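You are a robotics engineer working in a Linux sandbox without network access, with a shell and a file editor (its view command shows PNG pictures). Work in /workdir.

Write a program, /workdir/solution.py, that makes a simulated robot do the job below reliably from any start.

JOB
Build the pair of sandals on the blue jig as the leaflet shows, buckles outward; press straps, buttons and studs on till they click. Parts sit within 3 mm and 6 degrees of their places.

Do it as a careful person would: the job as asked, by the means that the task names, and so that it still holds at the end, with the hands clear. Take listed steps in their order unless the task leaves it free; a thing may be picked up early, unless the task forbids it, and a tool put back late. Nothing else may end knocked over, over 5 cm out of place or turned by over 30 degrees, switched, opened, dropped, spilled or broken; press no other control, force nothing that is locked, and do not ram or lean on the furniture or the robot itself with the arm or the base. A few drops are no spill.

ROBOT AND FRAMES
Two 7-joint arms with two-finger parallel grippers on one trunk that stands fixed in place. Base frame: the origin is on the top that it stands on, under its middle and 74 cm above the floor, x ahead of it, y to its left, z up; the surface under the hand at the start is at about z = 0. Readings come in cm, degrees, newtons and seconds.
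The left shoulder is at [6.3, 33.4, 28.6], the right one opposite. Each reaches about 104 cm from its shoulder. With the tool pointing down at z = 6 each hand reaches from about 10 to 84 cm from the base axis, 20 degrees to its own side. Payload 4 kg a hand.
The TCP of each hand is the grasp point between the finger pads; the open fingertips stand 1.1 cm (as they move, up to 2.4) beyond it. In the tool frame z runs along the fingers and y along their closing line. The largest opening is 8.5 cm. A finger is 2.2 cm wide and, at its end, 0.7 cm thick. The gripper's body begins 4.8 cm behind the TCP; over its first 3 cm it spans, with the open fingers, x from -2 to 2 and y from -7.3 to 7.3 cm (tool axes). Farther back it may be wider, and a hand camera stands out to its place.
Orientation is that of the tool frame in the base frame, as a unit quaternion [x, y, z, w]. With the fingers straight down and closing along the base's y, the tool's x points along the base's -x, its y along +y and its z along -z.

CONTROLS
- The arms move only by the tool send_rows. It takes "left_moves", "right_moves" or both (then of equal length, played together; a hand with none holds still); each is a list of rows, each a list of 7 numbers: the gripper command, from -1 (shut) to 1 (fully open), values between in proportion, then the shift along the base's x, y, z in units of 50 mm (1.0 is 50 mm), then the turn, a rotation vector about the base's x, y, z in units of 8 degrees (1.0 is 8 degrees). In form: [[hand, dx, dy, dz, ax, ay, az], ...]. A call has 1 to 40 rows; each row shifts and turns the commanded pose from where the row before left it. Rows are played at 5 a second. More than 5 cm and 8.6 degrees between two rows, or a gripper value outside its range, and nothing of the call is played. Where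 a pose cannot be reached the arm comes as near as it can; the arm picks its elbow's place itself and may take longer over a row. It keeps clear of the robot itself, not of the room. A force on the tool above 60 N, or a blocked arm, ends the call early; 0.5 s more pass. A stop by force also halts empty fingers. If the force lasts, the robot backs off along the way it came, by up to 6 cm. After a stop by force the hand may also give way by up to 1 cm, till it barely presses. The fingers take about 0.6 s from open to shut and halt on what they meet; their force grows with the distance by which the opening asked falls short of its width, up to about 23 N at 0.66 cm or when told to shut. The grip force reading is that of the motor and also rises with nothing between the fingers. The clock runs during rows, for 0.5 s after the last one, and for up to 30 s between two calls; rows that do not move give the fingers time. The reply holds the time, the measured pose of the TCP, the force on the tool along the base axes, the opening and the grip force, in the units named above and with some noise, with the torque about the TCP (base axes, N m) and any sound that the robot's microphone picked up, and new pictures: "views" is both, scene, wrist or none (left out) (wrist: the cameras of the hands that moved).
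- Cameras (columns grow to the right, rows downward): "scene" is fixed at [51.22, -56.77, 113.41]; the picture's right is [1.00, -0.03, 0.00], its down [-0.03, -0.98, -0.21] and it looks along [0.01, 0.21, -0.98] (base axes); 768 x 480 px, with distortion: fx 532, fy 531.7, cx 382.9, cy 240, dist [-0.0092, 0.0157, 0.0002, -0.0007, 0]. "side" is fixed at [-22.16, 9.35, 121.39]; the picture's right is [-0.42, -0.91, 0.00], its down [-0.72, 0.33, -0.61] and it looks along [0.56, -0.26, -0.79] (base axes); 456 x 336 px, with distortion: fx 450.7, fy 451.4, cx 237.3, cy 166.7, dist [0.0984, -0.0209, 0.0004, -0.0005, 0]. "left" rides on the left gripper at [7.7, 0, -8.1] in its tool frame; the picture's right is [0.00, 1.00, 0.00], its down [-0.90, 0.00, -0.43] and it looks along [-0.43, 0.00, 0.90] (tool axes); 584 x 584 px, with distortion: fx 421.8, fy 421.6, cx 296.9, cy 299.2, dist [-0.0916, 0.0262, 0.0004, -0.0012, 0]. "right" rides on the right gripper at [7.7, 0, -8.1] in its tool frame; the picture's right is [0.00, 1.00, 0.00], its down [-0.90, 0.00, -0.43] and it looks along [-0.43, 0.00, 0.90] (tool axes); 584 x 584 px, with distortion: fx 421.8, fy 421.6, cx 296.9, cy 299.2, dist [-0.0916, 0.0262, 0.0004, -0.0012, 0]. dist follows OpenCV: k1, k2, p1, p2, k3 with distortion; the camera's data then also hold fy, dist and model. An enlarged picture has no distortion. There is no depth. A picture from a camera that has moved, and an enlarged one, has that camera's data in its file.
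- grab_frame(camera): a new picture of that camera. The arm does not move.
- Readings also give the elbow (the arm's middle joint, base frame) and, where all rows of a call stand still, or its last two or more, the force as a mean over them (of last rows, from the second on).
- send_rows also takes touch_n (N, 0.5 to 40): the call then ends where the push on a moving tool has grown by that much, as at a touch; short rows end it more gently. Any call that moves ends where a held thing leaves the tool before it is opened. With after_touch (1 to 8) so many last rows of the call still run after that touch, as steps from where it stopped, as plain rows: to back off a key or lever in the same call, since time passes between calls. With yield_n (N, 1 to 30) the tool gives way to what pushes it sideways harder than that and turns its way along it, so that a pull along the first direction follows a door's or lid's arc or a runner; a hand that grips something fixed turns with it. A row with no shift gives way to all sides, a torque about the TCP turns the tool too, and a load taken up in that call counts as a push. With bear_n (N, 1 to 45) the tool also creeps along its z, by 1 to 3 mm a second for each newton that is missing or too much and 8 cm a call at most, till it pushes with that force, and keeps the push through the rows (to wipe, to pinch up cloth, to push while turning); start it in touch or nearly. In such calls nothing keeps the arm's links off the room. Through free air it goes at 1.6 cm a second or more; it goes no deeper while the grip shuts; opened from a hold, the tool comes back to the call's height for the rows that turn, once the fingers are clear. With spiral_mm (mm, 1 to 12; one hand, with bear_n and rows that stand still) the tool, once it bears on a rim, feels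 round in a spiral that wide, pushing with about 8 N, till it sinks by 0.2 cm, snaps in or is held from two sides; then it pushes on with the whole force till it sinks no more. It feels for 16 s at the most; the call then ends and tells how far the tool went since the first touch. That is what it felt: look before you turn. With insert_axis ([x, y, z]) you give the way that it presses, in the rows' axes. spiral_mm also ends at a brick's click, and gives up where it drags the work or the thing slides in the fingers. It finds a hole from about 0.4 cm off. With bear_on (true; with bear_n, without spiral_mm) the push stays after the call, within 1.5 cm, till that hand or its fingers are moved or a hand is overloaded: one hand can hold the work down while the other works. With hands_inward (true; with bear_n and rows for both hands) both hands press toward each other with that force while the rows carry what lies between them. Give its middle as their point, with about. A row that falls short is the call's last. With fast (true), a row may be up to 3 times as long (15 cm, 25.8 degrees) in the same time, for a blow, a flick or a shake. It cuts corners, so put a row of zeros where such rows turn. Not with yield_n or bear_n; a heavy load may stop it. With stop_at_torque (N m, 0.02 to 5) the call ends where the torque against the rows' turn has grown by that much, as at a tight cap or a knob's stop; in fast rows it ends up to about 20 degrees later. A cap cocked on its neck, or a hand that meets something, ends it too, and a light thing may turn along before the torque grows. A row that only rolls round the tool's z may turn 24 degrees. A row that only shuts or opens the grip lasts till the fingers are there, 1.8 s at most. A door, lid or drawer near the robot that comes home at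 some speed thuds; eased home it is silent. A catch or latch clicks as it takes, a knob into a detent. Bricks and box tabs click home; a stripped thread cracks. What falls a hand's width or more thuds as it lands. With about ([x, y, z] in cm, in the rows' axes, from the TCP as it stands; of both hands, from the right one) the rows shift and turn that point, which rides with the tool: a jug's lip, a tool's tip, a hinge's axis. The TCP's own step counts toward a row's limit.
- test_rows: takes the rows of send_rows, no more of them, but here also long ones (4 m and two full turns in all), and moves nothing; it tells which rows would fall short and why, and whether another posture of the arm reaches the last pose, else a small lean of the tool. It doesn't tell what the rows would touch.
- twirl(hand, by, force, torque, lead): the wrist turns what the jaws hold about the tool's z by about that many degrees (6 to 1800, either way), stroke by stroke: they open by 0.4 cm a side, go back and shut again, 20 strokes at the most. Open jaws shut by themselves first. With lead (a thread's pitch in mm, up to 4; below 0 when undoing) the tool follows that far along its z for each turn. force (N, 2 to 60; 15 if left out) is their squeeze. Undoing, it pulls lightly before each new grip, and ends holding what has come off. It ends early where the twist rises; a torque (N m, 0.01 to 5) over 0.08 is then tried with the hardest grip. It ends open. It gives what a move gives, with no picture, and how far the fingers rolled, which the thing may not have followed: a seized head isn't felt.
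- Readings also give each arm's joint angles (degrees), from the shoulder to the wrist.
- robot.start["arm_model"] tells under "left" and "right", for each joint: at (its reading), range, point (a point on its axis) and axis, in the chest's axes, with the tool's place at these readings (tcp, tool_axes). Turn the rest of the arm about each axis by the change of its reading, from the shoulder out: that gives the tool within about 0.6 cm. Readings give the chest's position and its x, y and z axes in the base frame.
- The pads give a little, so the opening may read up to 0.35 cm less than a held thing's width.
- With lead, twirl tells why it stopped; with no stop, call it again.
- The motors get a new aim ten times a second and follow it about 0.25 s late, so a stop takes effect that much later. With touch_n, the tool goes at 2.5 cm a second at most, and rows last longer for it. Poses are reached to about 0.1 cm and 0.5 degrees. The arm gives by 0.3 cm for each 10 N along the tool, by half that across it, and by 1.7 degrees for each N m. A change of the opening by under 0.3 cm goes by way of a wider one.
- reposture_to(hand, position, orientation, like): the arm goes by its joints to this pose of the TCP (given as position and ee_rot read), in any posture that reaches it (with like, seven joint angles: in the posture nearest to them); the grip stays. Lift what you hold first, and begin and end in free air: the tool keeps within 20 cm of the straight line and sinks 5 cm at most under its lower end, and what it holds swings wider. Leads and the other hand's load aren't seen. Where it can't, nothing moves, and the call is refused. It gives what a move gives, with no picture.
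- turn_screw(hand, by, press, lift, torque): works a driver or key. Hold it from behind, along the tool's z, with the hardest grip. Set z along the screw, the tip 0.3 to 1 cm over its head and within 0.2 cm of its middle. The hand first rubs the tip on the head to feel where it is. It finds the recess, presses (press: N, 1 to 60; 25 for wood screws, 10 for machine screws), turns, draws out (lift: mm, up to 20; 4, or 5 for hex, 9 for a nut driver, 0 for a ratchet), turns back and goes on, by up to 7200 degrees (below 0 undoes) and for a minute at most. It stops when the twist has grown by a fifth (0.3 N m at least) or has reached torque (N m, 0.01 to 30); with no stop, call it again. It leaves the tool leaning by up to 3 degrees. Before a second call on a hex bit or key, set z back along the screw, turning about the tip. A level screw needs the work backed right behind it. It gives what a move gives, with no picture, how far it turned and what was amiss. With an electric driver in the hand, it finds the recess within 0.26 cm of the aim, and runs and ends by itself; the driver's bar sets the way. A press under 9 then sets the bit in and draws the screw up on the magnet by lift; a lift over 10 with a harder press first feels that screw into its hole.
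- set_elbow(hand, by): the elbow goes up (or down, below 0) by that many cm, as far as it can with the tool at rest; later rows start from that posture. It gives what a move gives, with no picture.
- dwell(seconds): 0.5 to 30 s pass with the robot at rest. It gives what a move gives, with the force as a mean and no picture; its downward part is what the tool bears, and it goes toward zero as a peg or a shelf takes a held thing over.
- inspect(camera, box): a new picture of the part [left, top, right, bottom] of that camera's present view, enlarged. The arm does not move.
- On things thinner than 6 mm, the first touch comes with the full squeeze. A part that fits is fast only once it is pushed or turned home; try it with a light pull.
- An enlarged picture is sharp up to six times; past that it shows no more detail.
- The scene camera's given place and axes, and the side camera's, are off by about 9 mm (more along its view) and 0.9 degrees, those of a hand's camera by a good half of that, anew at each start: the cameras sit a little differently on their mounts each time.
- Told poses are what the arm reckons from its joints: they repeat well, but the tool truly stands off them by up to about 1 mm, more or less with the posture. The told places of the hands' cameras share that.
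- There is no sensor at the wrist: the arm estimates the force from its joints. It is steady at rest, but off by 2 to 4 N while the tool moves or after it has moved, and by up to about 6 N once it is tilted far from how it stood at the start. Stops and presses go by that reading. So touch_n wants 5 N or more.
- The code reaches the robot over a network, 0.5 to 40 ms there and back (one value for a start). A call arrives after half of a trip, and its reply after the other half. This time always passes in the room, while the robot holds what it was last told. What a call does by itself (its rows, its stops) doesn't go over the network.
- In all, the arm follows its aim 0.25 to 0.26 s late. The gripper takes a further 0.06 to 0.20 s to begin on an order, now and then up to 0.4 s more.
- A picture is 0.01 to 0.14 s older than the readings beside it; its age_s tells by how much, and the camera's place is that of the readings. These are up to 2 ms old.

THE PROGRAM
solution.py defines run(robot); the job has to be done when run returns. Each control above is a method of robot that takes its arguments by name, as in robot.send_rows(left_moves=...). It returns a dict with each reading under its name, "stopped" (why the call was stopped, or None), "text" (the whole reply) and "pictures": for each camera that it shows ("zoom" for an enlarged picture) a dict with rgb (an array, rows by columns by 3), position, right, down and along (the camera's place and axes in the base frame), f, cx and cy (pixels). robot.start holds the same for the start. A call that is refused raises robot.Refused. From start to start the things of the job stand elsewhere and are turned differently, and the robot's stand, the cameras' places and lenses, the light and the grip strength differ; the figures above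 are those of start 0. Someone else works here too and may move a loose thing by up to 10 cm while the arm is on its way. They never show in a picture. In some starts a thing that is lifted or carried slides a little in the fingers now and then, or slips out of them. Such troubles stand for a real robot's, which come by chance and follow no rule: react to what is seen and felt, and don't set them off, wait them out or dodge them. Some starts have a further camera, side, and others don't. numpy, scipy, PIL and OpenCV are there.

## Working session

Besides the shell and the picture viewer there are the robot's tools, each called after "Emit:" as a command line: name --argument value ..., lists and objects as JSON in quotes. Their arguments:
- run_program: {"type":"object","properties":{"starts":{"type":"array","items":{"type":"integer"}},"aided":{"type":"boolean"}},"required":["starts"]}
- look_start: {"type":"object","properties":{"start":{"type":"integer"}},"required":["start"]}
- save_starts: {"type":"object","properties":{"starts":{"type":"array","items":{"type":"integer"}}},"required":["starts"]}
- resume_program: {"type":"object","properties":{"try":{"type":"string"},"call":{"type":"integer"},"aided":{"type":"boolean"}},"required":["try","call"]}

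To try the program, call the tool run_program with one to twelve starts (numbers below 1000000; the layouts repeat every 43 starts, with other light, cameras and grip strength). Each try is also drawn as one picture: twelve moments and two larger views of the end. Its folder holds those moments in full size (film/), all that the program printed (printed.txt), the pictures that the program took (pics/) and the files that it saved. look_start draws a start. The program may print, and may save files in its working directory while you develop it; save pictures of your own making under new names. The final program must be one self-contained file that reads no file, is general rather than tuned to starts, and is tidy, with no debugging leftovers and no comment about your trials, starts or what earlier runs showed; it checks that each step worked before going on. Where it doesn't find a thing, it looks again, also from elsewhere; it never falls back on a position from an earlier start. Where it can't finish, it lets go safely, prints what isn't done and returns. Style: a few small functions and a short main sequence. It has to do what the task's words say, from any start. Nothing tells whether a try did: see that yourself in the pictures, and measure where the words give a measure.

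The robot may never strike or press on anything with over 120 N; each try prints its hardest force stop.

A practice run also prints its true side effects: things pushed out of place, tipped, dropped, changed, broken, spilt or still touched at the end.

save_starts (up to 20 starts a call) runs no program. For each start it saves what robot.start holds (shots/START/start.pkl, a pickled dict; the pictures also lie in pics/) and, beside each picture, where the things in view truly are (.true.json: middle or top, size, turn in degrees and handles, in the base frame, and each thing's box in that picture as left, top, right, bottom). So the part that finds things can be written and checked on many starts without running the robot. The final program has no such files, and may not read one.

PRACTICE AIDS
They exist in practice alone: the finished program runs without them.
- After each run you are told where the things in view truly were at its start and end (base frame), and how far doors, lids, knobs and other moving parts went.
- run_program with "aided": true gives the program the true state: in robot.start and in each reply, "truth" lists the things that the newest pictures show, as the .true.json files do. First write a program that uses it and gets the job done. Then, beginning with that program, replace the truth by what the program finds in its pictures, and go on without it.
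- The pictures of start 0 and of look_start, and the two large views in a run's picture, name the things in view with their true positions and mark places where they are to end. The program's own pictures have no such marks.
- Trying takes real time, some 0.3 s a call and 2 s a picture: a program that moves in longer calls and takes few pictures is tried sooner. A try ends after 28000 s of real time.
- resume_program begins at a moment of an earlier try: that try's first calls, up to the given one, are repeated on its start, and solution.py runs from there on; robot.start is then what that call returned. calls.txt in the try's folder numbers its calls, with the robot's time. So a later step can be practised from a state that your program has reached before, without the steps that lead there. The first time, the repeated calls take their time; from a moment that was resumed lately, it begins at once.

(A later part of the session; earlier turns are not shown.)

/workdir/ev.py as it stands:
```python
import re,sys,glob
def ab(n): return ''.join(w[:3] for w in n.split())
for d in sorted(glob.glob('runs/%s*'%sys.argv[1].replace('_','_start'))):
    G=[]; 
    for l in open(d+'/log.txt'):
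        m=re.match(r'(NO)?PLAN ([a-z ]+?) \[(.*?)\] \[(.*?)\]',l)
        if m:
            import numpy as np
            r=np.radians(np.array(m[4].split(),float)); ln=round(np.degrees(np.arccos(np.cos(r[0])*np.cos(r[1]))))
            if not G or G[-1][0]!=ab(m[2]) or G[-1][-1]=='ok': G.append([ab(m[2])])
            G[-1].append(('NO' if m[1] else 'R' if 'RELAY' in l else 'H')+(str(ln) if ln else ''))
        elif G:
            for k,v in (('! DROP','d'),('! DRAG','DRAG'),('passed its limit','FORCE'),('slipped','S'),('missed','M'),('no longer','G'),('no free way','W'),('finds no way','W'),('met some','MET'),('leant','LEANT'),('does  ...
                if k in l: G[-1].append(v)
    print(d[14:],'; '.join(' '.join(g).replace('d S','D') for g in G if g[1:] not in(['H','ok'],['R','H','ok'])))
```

```bash
cd /workdir && tail -40 runs/027_start60/log.txt | cut -c1-220; python3 ev.py 027 | cut -c1-250
```

```text
   #487 t864 repo r p[ 38.04 -11.84  24.06] F[-1. -1. -1.] gap 8.51 [ 44   6  -4 118  26  45  59] 
  HOME #488 small flower [ 0.03 -0.01  0.06] [-0.5 -0.7  0.4] dz 0.07 sup 0.94
   #489 t868 repo r p[ 66.7  -27.47  17.84] F[ 1. -0. -0.] gap 8.51 [14 38  1 82 22 48 66] 
   #491 t872 repo r p[ 68.13 -40.64  16.86] F[ 0. -0. -0.] gap 8.51 [-21  46   0  71 -34  62   2] 
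  see #492 #490 green button (1.00) -> green button [ 72.23 -32.4   -0.  ] [-0.  -0.   4.6] 1.00 cpu 0.2
NOPLAN green button [ 72.23 -32.4   -0.  ] [-0.  -0.   4.6]
   #493 t878 repo r p[ 60.17 -39.42  17.09] F[ 0. -0.  1.] gap 8.51 [-24  36  -2  90 -36  55   9] 
   #495 t882 repo r p[ 65.72 -23.78  18.02] F[-1.  0. -1.] gap 8.51 [19 53  1 49 19 87 12] 
Traceback (most recent call last):
  File "solution.py", line 1956, in run
    try: _run(rec)
         ~~~~^^^^^
  File "solution.py", line 1823, in run
    do_step(bench, seats)
    ~~~~~~~^^^^^^^^^^^^^^
  File "solution.py", line 1946, in do_step
    try: seats and _ds(bench,seats)
                   ~~~^^^^^^^^^^^^^
  File "solution.py", line 1799, in do_step
    carry(bench, part, min(vacant, key=lambda seat: norm(origin(seat.pose) - part.centre)))
    ~~~~~^^^^^^^^^^^^^^^^^^^^^^^^^^^^^^^^^^^^^^^^^^^^^^^^^^^^^^^^^^^^^^^^^^^^^^^^^^^^^^^^^^
  File "solution.py", line 1742, in carry
    if room_around(balls_of(part), [neighbour]) < 5 and (neighbour := examine(bench, neighbour)):
                                                                      ~~~~~~~^^^^^^^^^^^^^^^^^^
  File "solution.py", line 1249, in examine
    thing, sights = study(bench, guess)
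                    ~~~~~^^^^^^^^^^^^^^
  File "solution.py", line 1237, in study
    aim, thing = thing.centre, make_out(bench, sights, thing)
                               ~~~~~~~~^^^^^^^^^^^^^^^^^^^^^^
  File "solution.py", line 1888, in make_out
    c=time.process_time(); t=_mo(bench,sights,guess); logfit('make_out',guess,t,sights)
                             ~~~^^^^^^^^^^^^^^^^^^^^
  File "solution.py", line 1220, in make_out
    fallen = [thing for masks in zip(*map(Sight.masks, sights)) for thing in recognise_fallen(sights, masks, shapes)]
                                                                             ~~~~~~~~~~~~~~~~^^^^^^^^^^^^^^^^^^^^^^^
  File "solution.py", line 617, in recognise_fallen
    views, largest = [sight.view for sight in sights], max(norm(shape.size) for shape in shapes) ** 2
                                                       ~~~^^^^^^^^^^^^^^^^^^^^^^^^^^^^^^^^^^^^^^
ValueError: max() iterable argument is empty
44 heecus H m ok; lefmidstr H m ok; larflo R S H ok
55 smaflo H S R180 M R180 M NO180 DRAG R H ok; smaflo NO180 R180 R180 NO180 R180 R90 H ok
56 heecus H G H ok; heecus H S R180 R91 H ok; yelbut H ok PA
57 rigfoo H W H W R H ok; lefheestr H W H ok; lefmidstr H S R92 H ok; smaflo H S R180 R91 H ok
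60 leftoestr H m ok; grebut NO TIME
64 lefsol H S H ok
65 rigfoo H m ok
67 
72 lefheestr H G H ok
86 
88 
90 heecus H G H ok
```

```bash
cd /workdir && wc -l src/*.py && cat src/g_work.py
```

```text
  344 src/a_shapes.py
  288 src/b_vision.py
  179 src/c_arm.py
  179 src/d_bench.py
  299 src/e_know.py
  253 src/f_plan.py
  289 src/g_work.py
  134 src/z_dev.py
 1965 total
# ---------------------------------------------------------------- handling the parts

DITHER = 0.11 * np.array([[0, 0], [0, 0], [-1, 0], [1, 0], [0, 1], [0, -1], [-2, 0], [2, 0], [0, 2], [0, -2]])


def level_axes(tool):
    """Axes with z up and y along the closing line."""
    return frame(turn=np.degrees(np.arctan2(-tool[0, 1], tool[1, 1])) * Z)


def check_load(bench, arm):
    """See how the part sits in the fingers, in case it has slid; returns the view."""
    held = Thing(arm.load.shape, arm.tool @ arm.load.pose)
    view = arm.picture(held.centre - 1.5 * Z, norm(held.shape.size) + 6)
    held.pose = view.tool @ arm.load.pose
    sight, axes, large = bench.sight(view, held), level_axes(view.tool), held.shape.size.max() > 4
    seen = fit(held, [sight], (0.3, 0.1, 0.15 * (slant(view.pose) > 45), 0, 0, 2), 0.3, axes)
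    if arm.load.examined or lean(held.pose) > 10:
        held.support = sight.support(held) + 0.08
        slid = [fit(held, [sight], (0.4, 0.1, *large * np.array([0.1, 1, 1]) * ease, 1.5), 0.3 * ease, axes)
                for ease in (1, 3)]
        seen = best_of([held, seen, slid[0], replace(slid[1], support=slid[1].support - 0.08)], 1)[0]
    arm.load = Thing(held.shape, inv(view.tool) @ seen.pose, seen.support, examined=True)
    return view


def withdraw(reach):
    reach.arm.slide(raised(reach.arm.aim, reach.lift), reach.high)


def let_go(reach):
    arm = reach.arm
    arm.load = None
    arm.open_to(max(arm.gap, reach.grip.width) + PLAY)
    withdraw(reach)
    arm.open_to(WIDE_OPEN)


def close_in(bench, part, reach):
    """Look once more from just above the part and shut the fingers on it. Returns the aim and if the part showed."""
    arm, start = reach.arm, raised(reach.low, reach.lift)
    arm.opening, shift = reach.opening, frame(reach.run_up)
    rise = part.corners[:, 2].max() + 0.7 - lowest_tip(start, arm.opening)
    above = start + np.clip(rise / (reach.high - start)[2, 3], 0, 1) * (reach.high - start)
    arm.slide(shift @ reach.high, shift @ above, touch_n=10)
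    view = arm.picture(part.centre, norm(part.shape.size) + 2)
    seen = fit(part, [bench.sight(view, part)], (0.3, 0.3, 0.15, 0, 0, 20) if slant(view.pose) > 45 else ON_TABLE, 0.4)
    shows = seen.support > 0.55 * part.support
    if not (shows or bench.under_cloth(part)):
        let_go(reach)
        raise Setback(f'the {part.shape.name} is no longer where it was')
    low = (seen if shows else part).pose @ inv(part.pose) @ reach.low
    if arm.slide(shift @ raised(low, reach.lift), shift @ low, low, pace=0.4, touch_n=10):
        if reach.grounded:
            arm.lower(0.3, 5)
            arm.ease_off()
        arm.open_to(0)
    return low, shows


def pick_up(bench, part, reach):
    """Grip a part, make sure that it is held as planned, and lift it."""
    arm = reach.arm
    bench.balked.append(reach)
    bench.travel(arm, reach.joints)
    low, shows = close_in(bench, part, reach)
    bench.loose.remove(part)
    if abs(arm.gap - reach.grip.width + 0.1) < 0.45 and not arm.empty:
        arm.load = Thing(part.shape, frame(origin(inv(arm.tool) @ low) * [1, 0, 1]) @ inv(reach.hold), part.support)
        if shows:
            check_load(bench, arm)
    leeway = 0.19 if part.shape in ARCHES and lean(part.pose) < 1 else 0.6      # a buckle on the other leg exceeds it
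    if not arm.load or arm.load.support < 0.35 * part.support or abs((arm.load.pose @ reach.hold)[1, 3]) > leeway:
        bench.loose.append(part)
        let_go(reach)
        raise Setback(f'the fingers missed the {part.shape.name}')
    bench.balked.pop()
    bench.stalls = 0
    withdraw(reach)


def lay_down(bench, reach):
    """Leave the held part on the table."""
    arm, part = reach.arm, Thing(reach.seat.shape, reach.seat.pose, 1.0, examined=True)
    bench.travel(arm, reach.joints)
    check_load(bench, arm)
    if not arm.slide(raised(part.pose @ inv(arm.load.pose), reach.lift), touch_n=10):
        bench.clutter = np.vstack([bench.clutter, part.centre])
        withdraw(reach)
        raise Setback(f'there is no room to lay the {part.shape.name} down')
    arm.lower(reach.lift + 0.6, 6)
    let_go(reach)
    bench.loose.append(part)


def aim_at(bench, arm, seat):
    """Measure the held part and what it goes on, both in one picture."""
    view = check_load(bench, arm)
    base, held = seat.base.thing, Thing(seat.shape, view.tool @ arm.load.pose)
    seen = fit(base, [bench.sight(view, base, held)], (0.3, 0.3, 0 if base.shape in ARCHES else 0.1, 0, 0, 1), 0.45)
    return (seen if seen.support > 0.4 else base).pose @ seat.offset


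def insert(arm, seat, home):
    """Lower the held part into its seat, and press it home if it went in. True if it clicked or is all the way down."""
    clicks = arm.clicks

    def height():
        return (arm.tool - home)[2, 3]

    def seated():
        return arm.clicks > clicks if seat.clicks else height() < 0.15

    arm.slide(raised(home, seat.entry + 0.35), pace=0.4, touch_n=10)
    arm.lower(seat.entry + 0.4, 7)
    if not seated() and height() < seat.entry - 0.22:
        arm.press(seated, 16 if seat.clicks else 10)
    return seated() or height() < 0.28


def lies_home(bench, arm, part):
    """Whether a part that was just let go of is seen to lie fully down in its seat."""
    views = [arm.picture(part.centre, norm(part.shape.size) + 4)]
    views.append(close_view(bench, part, *views))
    seen = fit_both(part, [bench.sight(view, part) for view in views], (0.3, 0.3, 0.3, 3, 3, 10), 0.5)
    return seen.support > 0.25 and (seen.support < 0.5 or (seen.corners - part.corners)[:, 2].max() < 0.38)


def mount(bench, reach):
    """Put the held part into its seat, aiming afresh and a little aside after each miss."""
    arm, seat = reach.arm, reach.seat
    spin = inv(seat.pose) @ reach.low @ inv(reach.hold)
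    axes = level_axes(reach.low)[:3, :2]
    hover = frame(axes @ [0, 1.6 * (seat.shape in FOOTBEDS)] + (seat.entry + 0.8) * Z)
    bench.travel(arm, reach.joints)
    check_load(bench, arm)
    part = Thing(seat.shape, seat.pose @ spin, 1.0, examined=True)
    for dither in DITHER:
        if arm.load.support < 0.35 or not arm.slide(hover @ part.pose @ inv(arm.load.pose), touch_n=10):
            break
        pose = aim_at(bench, arm, seat) @ spin
        part.pose = raised(pose, (part.pose - pose)[2, 3])
        home, clicks = frame(axes @ dither) @ pose @ inv(arm.load.pose), arm.clicks
        if insert(arm, seat, home):
            let_go(reach)
            bench.loose.append(part)
            if not (arm.clicks > clicks or lies_home(bench, arm, part)):
                raise Setback(f'the {seat.shape.name} does not lie as it should')
            seat.thing = part
            bench.mounted.append(bench.loose.pop())
            bench.unmounted.remove(part.shape)
            return
        arm.slide(raised(home, seat.entry + 0.5), pace=0.5)
    withdraw(reach)
    raise Setback(f'the {seat.shape.name} does not go in as it is held')


def free_hand(bench, pick, seat):
    """After a setback, lay aside what the hand still holds, or note where it fell."""
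    arm = pick.arm
    for _ in range(3):
        if arm.load and not arm.empty:
            grasp = replace(pick, hold=inv(arm.load.pose), joints=arm.joints)
            with suppress(Setback):
                if put := best_stop(bench, arm.load, [grasp], seat)[2]:
                    lay_down(bench, put)
    if arm.load:
        part, arm.load, start = arm.load, None, arm.aim
        if not arm.empty:
            arm.lower(start[2, 3], 7)
        part.pose = arm.tool @ part.pose
        bench.loose.append(Thing(part.shape, raised(part.pose, -underside(part)), 1.0, examined=True))
        arm.open_to(WIDE_OPEN)
        arm.slide(start)


def drag(bench, part, start, end):
    """Draw a part over the table with the shut fingers."""
    arm = start.arm
    bench.balked.append(start)
    bench.travel(arm, start.joints)
    arm.open_to(0)
    if landed := arm.slide(raised(start.low, start.lift), start.low, pace=0.5, touch_n=10):
        arm.slide(end.low, pace=0.5, touch_n=15)
        part.pose = frame(0.8 * origin(arm.aim - start.low)) @ part.pose
    withdraw(end if landed else start)
    arm.open_to(WIDE_OPEN)


def carry(bench, part, seat):
    """Mount a part, or make that easier: bring it to a handier spot, clear its neighbour away, or drag it out."""
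    bench.stalls += 1
    if bench.stalls % 4 == 0 and (stroke := plan_drag(bench, part)):
        drag(bench, part, *stroke)
        return
    pick, put = plan_carry(bench, part, seat)
    if pick is None and len(bench.loose) > 1:
        others = [thing for thing in bench.loose if thing is not part]
        neighbour = min(others, key=lambda thing: room_around(balls_of(part), [thing]))
        if room_around(balls_of(part), [neighbour]) < 5 and (neighbour := examine(bench, neighbour)):
            part, seat, (pick, put) = neighbour, None, plan_carry(bench, neighbour)
    bench.tightest = TIGHTEST if pick else max(bench.tightest - 0.3, -0.95)
    if pick is None:
        raise Setback(f'neither hand can get at the {part.shape.name}')
    try:
        pick_up(bench, part, pick)
        (mount if put.seat is seat else lay_down)(bench, put)
    except Setback:
        bench.upset.add(part.shape)
        free_hand(bench, pick, seat)
        raise


def press_again(bench, part):
    """Press on a mounted part with the fingertips, in case it is the one that was heard to pop."""
    grip = Grip((0, -0.5, 5.2), 0, 4.1, 0) if part.shape in HEEL_STRAPS else Grip(part.shape.size[2] * Z, 0, 0, 0)
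    reaches = [reach_for(bench, arm, part, grip, hold, 1.5, bench.mounted)
               for arm, hold in product(bench.arms, holds(part, grip))]
    for reach in sorted(filter(None, reaches), key=lambda reach: reach.cost)[:1]:
        arm, clicks = reach.arm, bench.clicks
        bench.travel(arm, reach.joints)
        arm.open_to(grip.width)
        if arm.slide(raised(reach.low, 1), touch_n=10):
            arm.lower(1.2, 7)
            arm.press(lambda: bench.clicks > clicks, 14)
        withdraw(reach)
        arm.open_to(WIDE_OPEN)


# ---------------------------------------------------------------- the job

def seats_of(jig, side):
    """The seats of the left (0) or right (1) sandal, in the leaflet's order."""
    def at(x, y, z):
        return frame((x if side else -x, y, z))

    sole = Seat(SOLES[side], Seat(JIG, None, jig.pose, thing=jig), at(6.15, 0.33, 1.0), 1.1)
    middle = Seat(MIDDLE_STRAPS[side], sole, at(0.042, -0.685, 0.6), 1.1, 1.1, True)
    toe = Seat(TOE_STRAPS[side], sole, at(0.008, 4.106, 0.6), 1.1, 1.1, True)
    return [sole,
            Seat(CUSHION, sole, at(*POCKET[:2], 1.1), 0.6, 0.6),
            Seat(FOOTBEDS[side], sole, at(0, 0, 1.7), 0.6),
            Seat(HEEL_STRAPS[side], sole, at(-0.022, -5.082, 0.6), 1.1, 1.1, True),
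            middle, toe,
            Seat(LARGE_FLOWER, toe, at(0, 0, 4.53), 1.67),
            Seat(SMALL_FLOWER, toe, at(0, 0, 5.03), 1.17),
            Seat(BUTTONS[side], toe, at(0, 0, 5.56), 0.64, clicks=True),
            Seat(STUDS[side], middle, at(0, 0, 6.04), 0.66, clicks=True)]


def do_step(bench, seats):
    """Fill the like seats of both sandals, beginning afresh after each setback."""
    for _ in range(20):
        part = locate(bench, [seat.shape for seat in seats if seat.thing is None])
        vacant = [seat for seat in seats if seat.thing is None and seat.shape is part.shape]
        try:
            carry(bench, part, min(vacant, key=lambda seat: norm(origin(seat.pose) - part.centre)))
        except Setback as setback:
            print(f'Setback: {setback}.')
        if all(seat.thing for seat in seats):
            return
    raise Setback('a step failed again and again')


def make_fast(bench, seats):
    """See to it that as many joints have clicked as there are straps, buttons and studs in place."""
    parts = [seat.thing for seat in seats if seat.clicks and seat.thing]
    for part in 2 * parts[::-1]:
        if bench.clicks < len(parts):
            with suppress(Setback):
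                press_again(bench, part)
    return bench.clicks >= len(parts)


def run(robot):
    bench, steps = Bench(robot), []
    try:
        get_to_know(bench)
        steps = list(zip(seats_of(bench.jig, 0), seats_of(bench.jig, 1)))
        for seats in steps:
            do_step(bench, seats)
            fast = make_fast(bench, sum(steps, ()))
        print('Both sandals are built.' if fast else 'Not done: a joint came apart and did not click again.')
    except Setback as setback:
        missing = ', '.join(seat.shape.name for seat in sum(steps, ()) if seat.thing is None)
        print(f'Not done, since {setback}. Still to be mounted: {missing or "all parts"}.')
    for arm in bench.arms:
        with suppress(Setback):
            bench.park(arm)
```

```bash
cd /workdir && cat src/e_know.py
```

```text
# ---------------------------------------------------------------- getting to know the place

def jig_sightings(robot):
    """Places of large blue patches in the first pictures, the likeliest first."""
    patches = []
    for picture in robot.start['pictures'].values():
        view = View(picture)
        patches += [(area, view.on_level(middle, 1)) for _, middle, area in Sight(view, 'blue').blobs()]
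    return [place for area, place in sorted(patches, key=lambda patch: -patch[0])
            if area > 30 and place[0] > 12 and norm(place) < 90]


def fit_jig(jig, sight):
    """The jig as one view shows it, allowing for a camera that sits askew."""
    return fit(fit(jig, [sight], (2, 2, 1, 0, 0, 3), 2.0), [sight], (1, 1, 1, 2, 2, 2), 0.4)


def find_jig(bench):
    for place in jig_sightings(bench.robot)[:3] + [40 * heading(a) for a in (0, -45, 45)]:
        view = bench.look(place, 70, 48, lambda aim: 4 * slant(aim))
        for guess in recognise(Sight(view, 'blue'), [JIG]):
            sight = Sight(view.arm.picture(guess.centre, 34), 'blue')
            jig = max((guess.turned(a * Z) for a in range(0, 360, 90)), key=lambda jig: fit_jig(jig, sight).support)
            if fit_jig(jig, sight).support > 0.4:
                return fit(jig, [sight], ON_TABLE, 1.0)
    raise Setback('the jig is nowhere to be seen')


def jig_views(bench, arm):
    """Views of the jig from near and far, each with the hand turned another way."""
    views = []

    def dislike(aim):
        return 4 * abs(slant(aim) - 20) + 300 * max([0] + [aim[:3, 1] @ view.tool[:3, 1] for view in views])

    for distance in 32, 32, 19, 19, 32, 19:
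        views.append(bench.look(bench.jig.centre, 30, distance, dislike, [arm]))
    return views


def calibrate(arm, jig, views):
    """Find how the hand's camera truly sits, and the jig's exact pose."""
    marks = []
    for view in views:
        sight = Sight(view, 'blue')
        seen = fit_jig(jig, sight)
        points, planes, found = sight.edges(seen, 0.1)
        if seen.support > 0.25:
            marks.append((view.tool, apply(inv(seen.pose), points[found]), planes[found] @ view.pose[:3, :3]))
    if len(marks) < 3:
        raise Setback(f'the {arm.name} camera cannot make out the jig')

    def poses(x):
        return CAMERA_MOUNT @ frame(x[:3], x[3:6]), jig.pose @ frame((*x[6:8], 0), x[8] * Z)

    def misses(x):
        mount, pose = poses(x)
        off = [(apply(inv(tool @ mount) @ pose, points) * planes).sum(1) for tool, points, planes in marks]
        return np.r_[np.concatenate(off), 0.02 * x]

    arm.mount, jig.pose = poses(least_squares(misses, np.zeros(9)).x)


def survey_views(bench, spread=0.5):
    """Views of the table all round the jig; the camera goes this share of the way out from above the jig."""
    views = []
    for x, y in (-36, -17), (-36, 17), (0, 22), (30, 17), (30, -17), (0, -22):
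        point, eye = apply(bench.jig.pose, [[x, y, 0], [spread * x, spread * y - 4, 48]])
        views.append(bench.look(point, 60, 50, lambda aim: 10 * norm(origin(aim) - eye)))
    return views


def best_place(views, shape, poses):
    """Of these poses, the one at which the shape's rim best parts its colour from the table's."""
    poses, score = np.array(poses), 0
    for view, side in product(views, (-1, 1)):
        points = (shape.rims[:, :3] + 0.6 * side * shape.rims[:, 3:6]) @ poses[:, :3, :3].transpose(0, 2, 1)
        shares = sample(view.channel(shape.colour), view.project(points + poses[:, None, :3, 3]))
        if side < 0:
            inside = shares
        else:
            score += np.nansum(np.clip(inside - shares, -0.15, 0.15), axis=1)
    return Thing(shape, poses[score.argmax()])


def find_room(views, jig):
    """The wall behind the jig, the one to its right, and the leaflet that leans between them."""
    back, side = (best_place(views, WALL, [jig.pose @ frame(turn=(bearing + skew) * Z) @ frame(far * Y)
                                           for skew in range(-6, 7) for far in np.arange(30, 60, 0.4)])
                  for bearing in (0, -90))
    feet = product(np.arange(-18, 22, 0.8), np.arange(15, 31, 0.8), range(-6, 7, 2))
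    poses = [jig.pose @ frame((x, y, 0.2), skew * Z) @ frame(turn=62 * X) for x, y, skew in feet]
    return [back, side, best_place(views, LEAFLET, poses)]


def plausible(bench, thing):
    """Whether a part could lie there: near the jig, and not within the table, a wall or the leaflet."""
    x, y, _ = apply(inv(bench.jig.pose), thing.centre)
    room = room_around(np.r_[thing.centre, 0][None], bench.fixtures)
    return abs(x) < 66 and abs(y) < 48 and min(room, underside(thing)) > -0.5


def same_place(thing, other):
    """Whether two sightings are likely to be of one part."""
    apart = norm((other.centre - thing.centre)[:2])
    return other.shape.colour == thing.shape.colour and apart < min(3.5, 0.8 + thing.shape.size[0] / 2)


def take_stock(bench, view, colours):
    """Add the parts that a view shows to the loose ones; of two in one place, the better fit stays."""
    for colour in colours:
        sight = Sight(view, colour, POLE[:3] + bench.mounted + [thing for thing in bench.loose if thing.examined])
        for thing in recognise(sight, bench.shapes(colour)):
            rivals = [other for other in bench.loose if same_place(thing, other) and not other.examined]
            if all(thing.support > rival.support for rival in rivals) and plausible(bench, thing):
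                bench.loose = [other for other in bench.loose if other not in rivals] + [thing]


def forget_doubtful(bench):
    bench.loose = [t for t in bench.loose if t.examined or t.support > (0.3 if t.shape.period == 360 else 0.6)]


def find_clutter(bench, views):
    """Note the points round the jig at which no view shows bare table, and which of them the cloth covers."""
    cells, bare, amber = apply(bench.jig.pose, np.mgrid[-60:48:0.5, -45:37:0.5, 0:1].T[0]), False, False
    for view in views:
        shades = np.nan_to_num(np.log(sample(view.rgb, view.project(cells)) + 0.02), nan=-9)
        grey, shade = np.ptp(shades, axis=2) < 0.17, shades.mean(2)
        even = cv2.morphologyEx(shade, cv2.MORPH_GRADIENT, np.ones((3, 3))) < 0.2
        bare |= grey & even & (abs(shade - np.median(shade[grey & (shade > -3)])) < 0.55)
        tinted = np.uint8(sample(view.channel('amber'), view.project(cells)) > 0.8)
        amber |= cv2.morphologyEx(tinted, cv2.MORPH_OPEN, np.ones((7, 7))) > 0
    bench.clutter, bench.cloth = cells[::2, ::2][~bare[::2, ::2]], cells[::2, ::2][amber[::2, ::2]]
    for thing in bench.loose:
        if thing.pose[2, 3] < 0.5 and thing.support > 0.6:
            offsets = abs(apply(inv(thing.pose), bench.clutter) - thing.shape.centre)
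            bench.clutter = bench.clutter[(offsets > thing.shape.size / 2 + 1.5).any(1)]


def get_to_know(bench):
    """Find the jig, the room and the loose parts, and calibrate both hands' cameras."""
    bench.jig = find_jig(bench)
    bench.mounted.append(bench.jig)
    views = survey_views(bench)
    bench.fixtures = POLE + find_room(views, bench.jig)
    for arm in bench.arms:
        bench.choose_berth(arm)
    for arm in sorted(bench.arms, key=lambda arm: arm is not views[-1].arm):
        calibrate(arm, bench.jig, jig_views(bench, arm))
    bench.fixtures = POLE + find_room(views, bench.jig)
    for view in views:
        take_stock(bench, view, sorted({shape.colour for shape in PARTS}))
    forget_doubtful(bench)
    find_clutter(bench, views)


def face_buckle(bench, thing, views):
    """Turn an arched strap round if its buckle is on the other leg, which takes a view of one leg from outside."""
    across = thing.pose[:3, 0] * np.sign(thing.shape.buckle[0])

    def sideways(camera):
        return unit(origin(camera) - thing.centre) @ across

    view = max(views, key=lambda view: abs(sideways(view.pose)))
    if abs(sideways(view.pose)) < 0.3:
        view = bench.look(thing.centre, 12, 28, lambda aim: 1500 * max(0.5 - abs(sideways(aim)), 0))
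    side, pose = np.sign(sideways(view.pose)), fit(thing, [bench.sight(view, thing)], ON_TABLE, 0.4).pose
    spot = thing.shape.buckle * [side, side, 1] + block((0, -0.25, -0.15), (0, 0.25, 0.15))
    bare = np.nanmedian(sample(view.channel('pink'), view.project(apply(pose, spot)))) > 0.4
    if bare == (side > 0):
        thing.pose = thing.pose @ frame(turn=180 * Z)


def shows_underside(bench, thing):
    """Whether a round part that lies flat shows the sharp edge that only its underside has."""
    view = bench.look(thing.centre, thing.shape.size[0] + 2, 19, lambda aim: 600 * norm(np.cross(aim[:3, 2], thing.pose[:3, 2])))
    pose = fit(thing, [bench.sight(view, thing)], ON_TABLE, 0.3).pose
    face = thing.shape.size[2] * Z * (lean(pose) < 90)
    on, off = (sample(view.rgb, view.project(apply(pose, circle(radius, face, 6)))) for radius in thing.shape.under_edge)
    return np.median((off[:, 1] + 0.05) / (on[:, 1] + 0.05)) < 0.935


def close_view(bench, thing, *earlier):
    """A slanting view of a thing, from another side than the earlier ones."""
    rays = [unit(thing.centre - origin(view.pose)) for view in earlier]

    def dislike(aim):
        end_on = max(0.42 - abs(aim[:3, 2] @ thing.pose[:3, 0]), 0) if thing.shape in ARCHES and not rays else 0
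        alike = sum(max(aim[:3, 2] @ ray - 0.8, 0) for ray in rays)
        return 5 * abs(slant(aim) - 30) + 600 * end_on + 2500 * alike + bench.veil(thing.centre, origin(aim))

    return bench.look(thing.centre, norm(thing.shape.size) + 5, 28, dislike)


def settled(thing, sights):
    """The thing laid quite flat, and at its usual height, as far as it is off by no more than a fit may err."""
    flat = 180 * round(lean(thing.pose) / 180)
    if abs(lean(thing.pose) - flat) < min(25 / norm(thing.shape.size), 6):
        thing = thing.leaning(flat)
        rise = min(np.subtract(thing.shape.levels, underside(thing)), key=abs)
        if 0.01 < abs(rise) < 0.25:
            thing.pose = fit(Thing(thing.shape, raised(thing.pose, rise)), sights, ON_TABLE, 0.3).pose
    return thing


def standing_flowers(sights, guess):
    """Ways in which a large flower may stand on edge near a guess. Only its upper rim is sure to look white then."""
    rims = [sight.view.on_level(middle, 2.5) for sight in sights for _, middle, area in sight.blobs() if area < 10]
    places = [place for place in rims if norm(place - guess.centre) < 4][:2] or [guess.centre]
    poses = [frame((x, y, 1.6), yaw * Z) @ frame(turn=90 * X) @ frame(-LARGE_FLOWER.centre, spin * Z)
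             for (x, y, _), yaw, spin in product(places, range(0, 360, 20), (0, 20, 40))]
    return best_of([fit(Thing(LARGE_FLOWER, pose), sights, ON_TABLE, 0.5)
                    for pose in poses if pose[:3, 2] @ guess.pose[:3, 2] > -0.01], 12)


def make_out(bench, sights, guess):
    """The part that two sights show near a guess: as parts are laid out if that fits, or else however it lies."""
    def merit(thing):
        expected = thing in found or thing is askew[-1] and guess.examined
        return thing.support + 0.04 * expected + 0.04 * (lean(thing.pose) < 20) + 0.1 * (thing.shape in bench.upset)

    shapes = bench.shapes(guess.shape.colour)
    found = [fit_both(thing, sights, ON_TABLE, 0.3) for thing in recognise(sights[0], shapes)]
    sure = [thing for thing in found if thing.certain]
    if sure:
        return min(sure, key=lambda thing: norm(thing.centre - guess.centre))
    if lean(guess.pose) < 1 and guess.shape.period == 30:       # half hidden, it makes no patch of its own
        nearby = [replace(guess, pose=frame(shift) @ guess.pose) for shift in circle(1.1, 0 * Z, 8)]
        found += [fit_both(thing, sights, ON_TABLE, 0.8) for thing in nearby]
    fallen = [thing for masks in zip(*map(Sight.masks, sights)) for thing in recognise_fallen(sights, masks, shapes)]
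    if LARGE_FLOWER in bench.upset.intersection(shapes):
        fallen += standing_flowers(sights, guess)
    askew = [fit_both(thing, sights, ANYHOW, 0.4) for thing in fallen + [guess]]
    return settled(max(found + askew, key=merit), sights)


def study(bench, guess):
    """What lies near a guess, and the two sights that show it best.

    More views are taken while it only half fits, and fresh ones if it lies at the pictures' edge.
    """
    thing, views = guess, [close_view(bench, guess)]
    for _ in range(3):
        views.append(close_view(bench, thing, *views))
        sights = sorted((bench.sight(view, guess) for view in views),
                        key=lambda sight: -sight.support(thing) * len(sight.contour(thing)[0]))[:2]
        aim, thing = thing.centre, make_out(bench, sights, thing)
        centred = norm(thing.centre - aim) < 2.5
        if thing.support < 0.45 or thing.certain and centred:
            break
        if not centred:
            views = [close_view(bench, thing)]
    return thing, sights


def examine(bench, guess):
    """Look closely at what was seen from afar, and return what is there now."""
    try:
        thing, sights = study(bench, guess)
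    finally:
        bench.loose.remove(guess)
    if not (thing.credible and plausible(bench, thing)):
        return None
    if thing.shape in bench.upset and thing.shape.under_edge and abs(thing.pose[2, 2]) > 0.7:
        if shows_underside(bench, thing) != (lean(thing.pose) > 90):
            thing = settled(fit_both(thing.turned(180 * thing.pose[:3, 0]), sights, ANYHOW, 0.4), sights)
    bench.loose = [other for other in bench.loose if not same_place(thing, other)] + [thing]
    thing.examined = True
    if thing.shape in ARCHES and lean(thing.pose) < 1:
        face_buckle(bench, thing, [sight.view for sight in sights])
    return thing


def locate(bench, shapes):
    """A loose part of one of these shapes, freshly measured. What is gone is sought nearby, then everywhere."""
    colours = {shape.colour for shape in shapes}

    def promise(thing):
        if thing.examined:
            return thing.support + (2 if thing.certain else -2)
        return thing.support if thing.shape in shapes else 0.8 - thing.support

    for spread in None, 0.3, 0.75:
        if spread:
            bench.loose = [thing for thing in bench.loose if thing.certain or thing.shape.colour not in colours]
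            for view in survey_views(bench, spread):
                take_stock(bench, view, colours)
        while guesses := [t for t in bench.loose if t.shape in shapes or t.shape.colour in colours and not t.examined]:
            guess = max(guesses, key=promise)
            with suppress(Setback):
                thing = examine(bench, guess)
                if thing and thing.shape in shapes and (thing.certain or guess.examined):
                    forget_doubtful(bench)
                    return thing
                if guess.examined:
                    take_stock(bench, bench.look(guess.centre, 44, 42, lambda aim: 3 * slant(aim)), colours)
    raise Setback(f'the {shapes[0].name} is nowhere to be seen')
```

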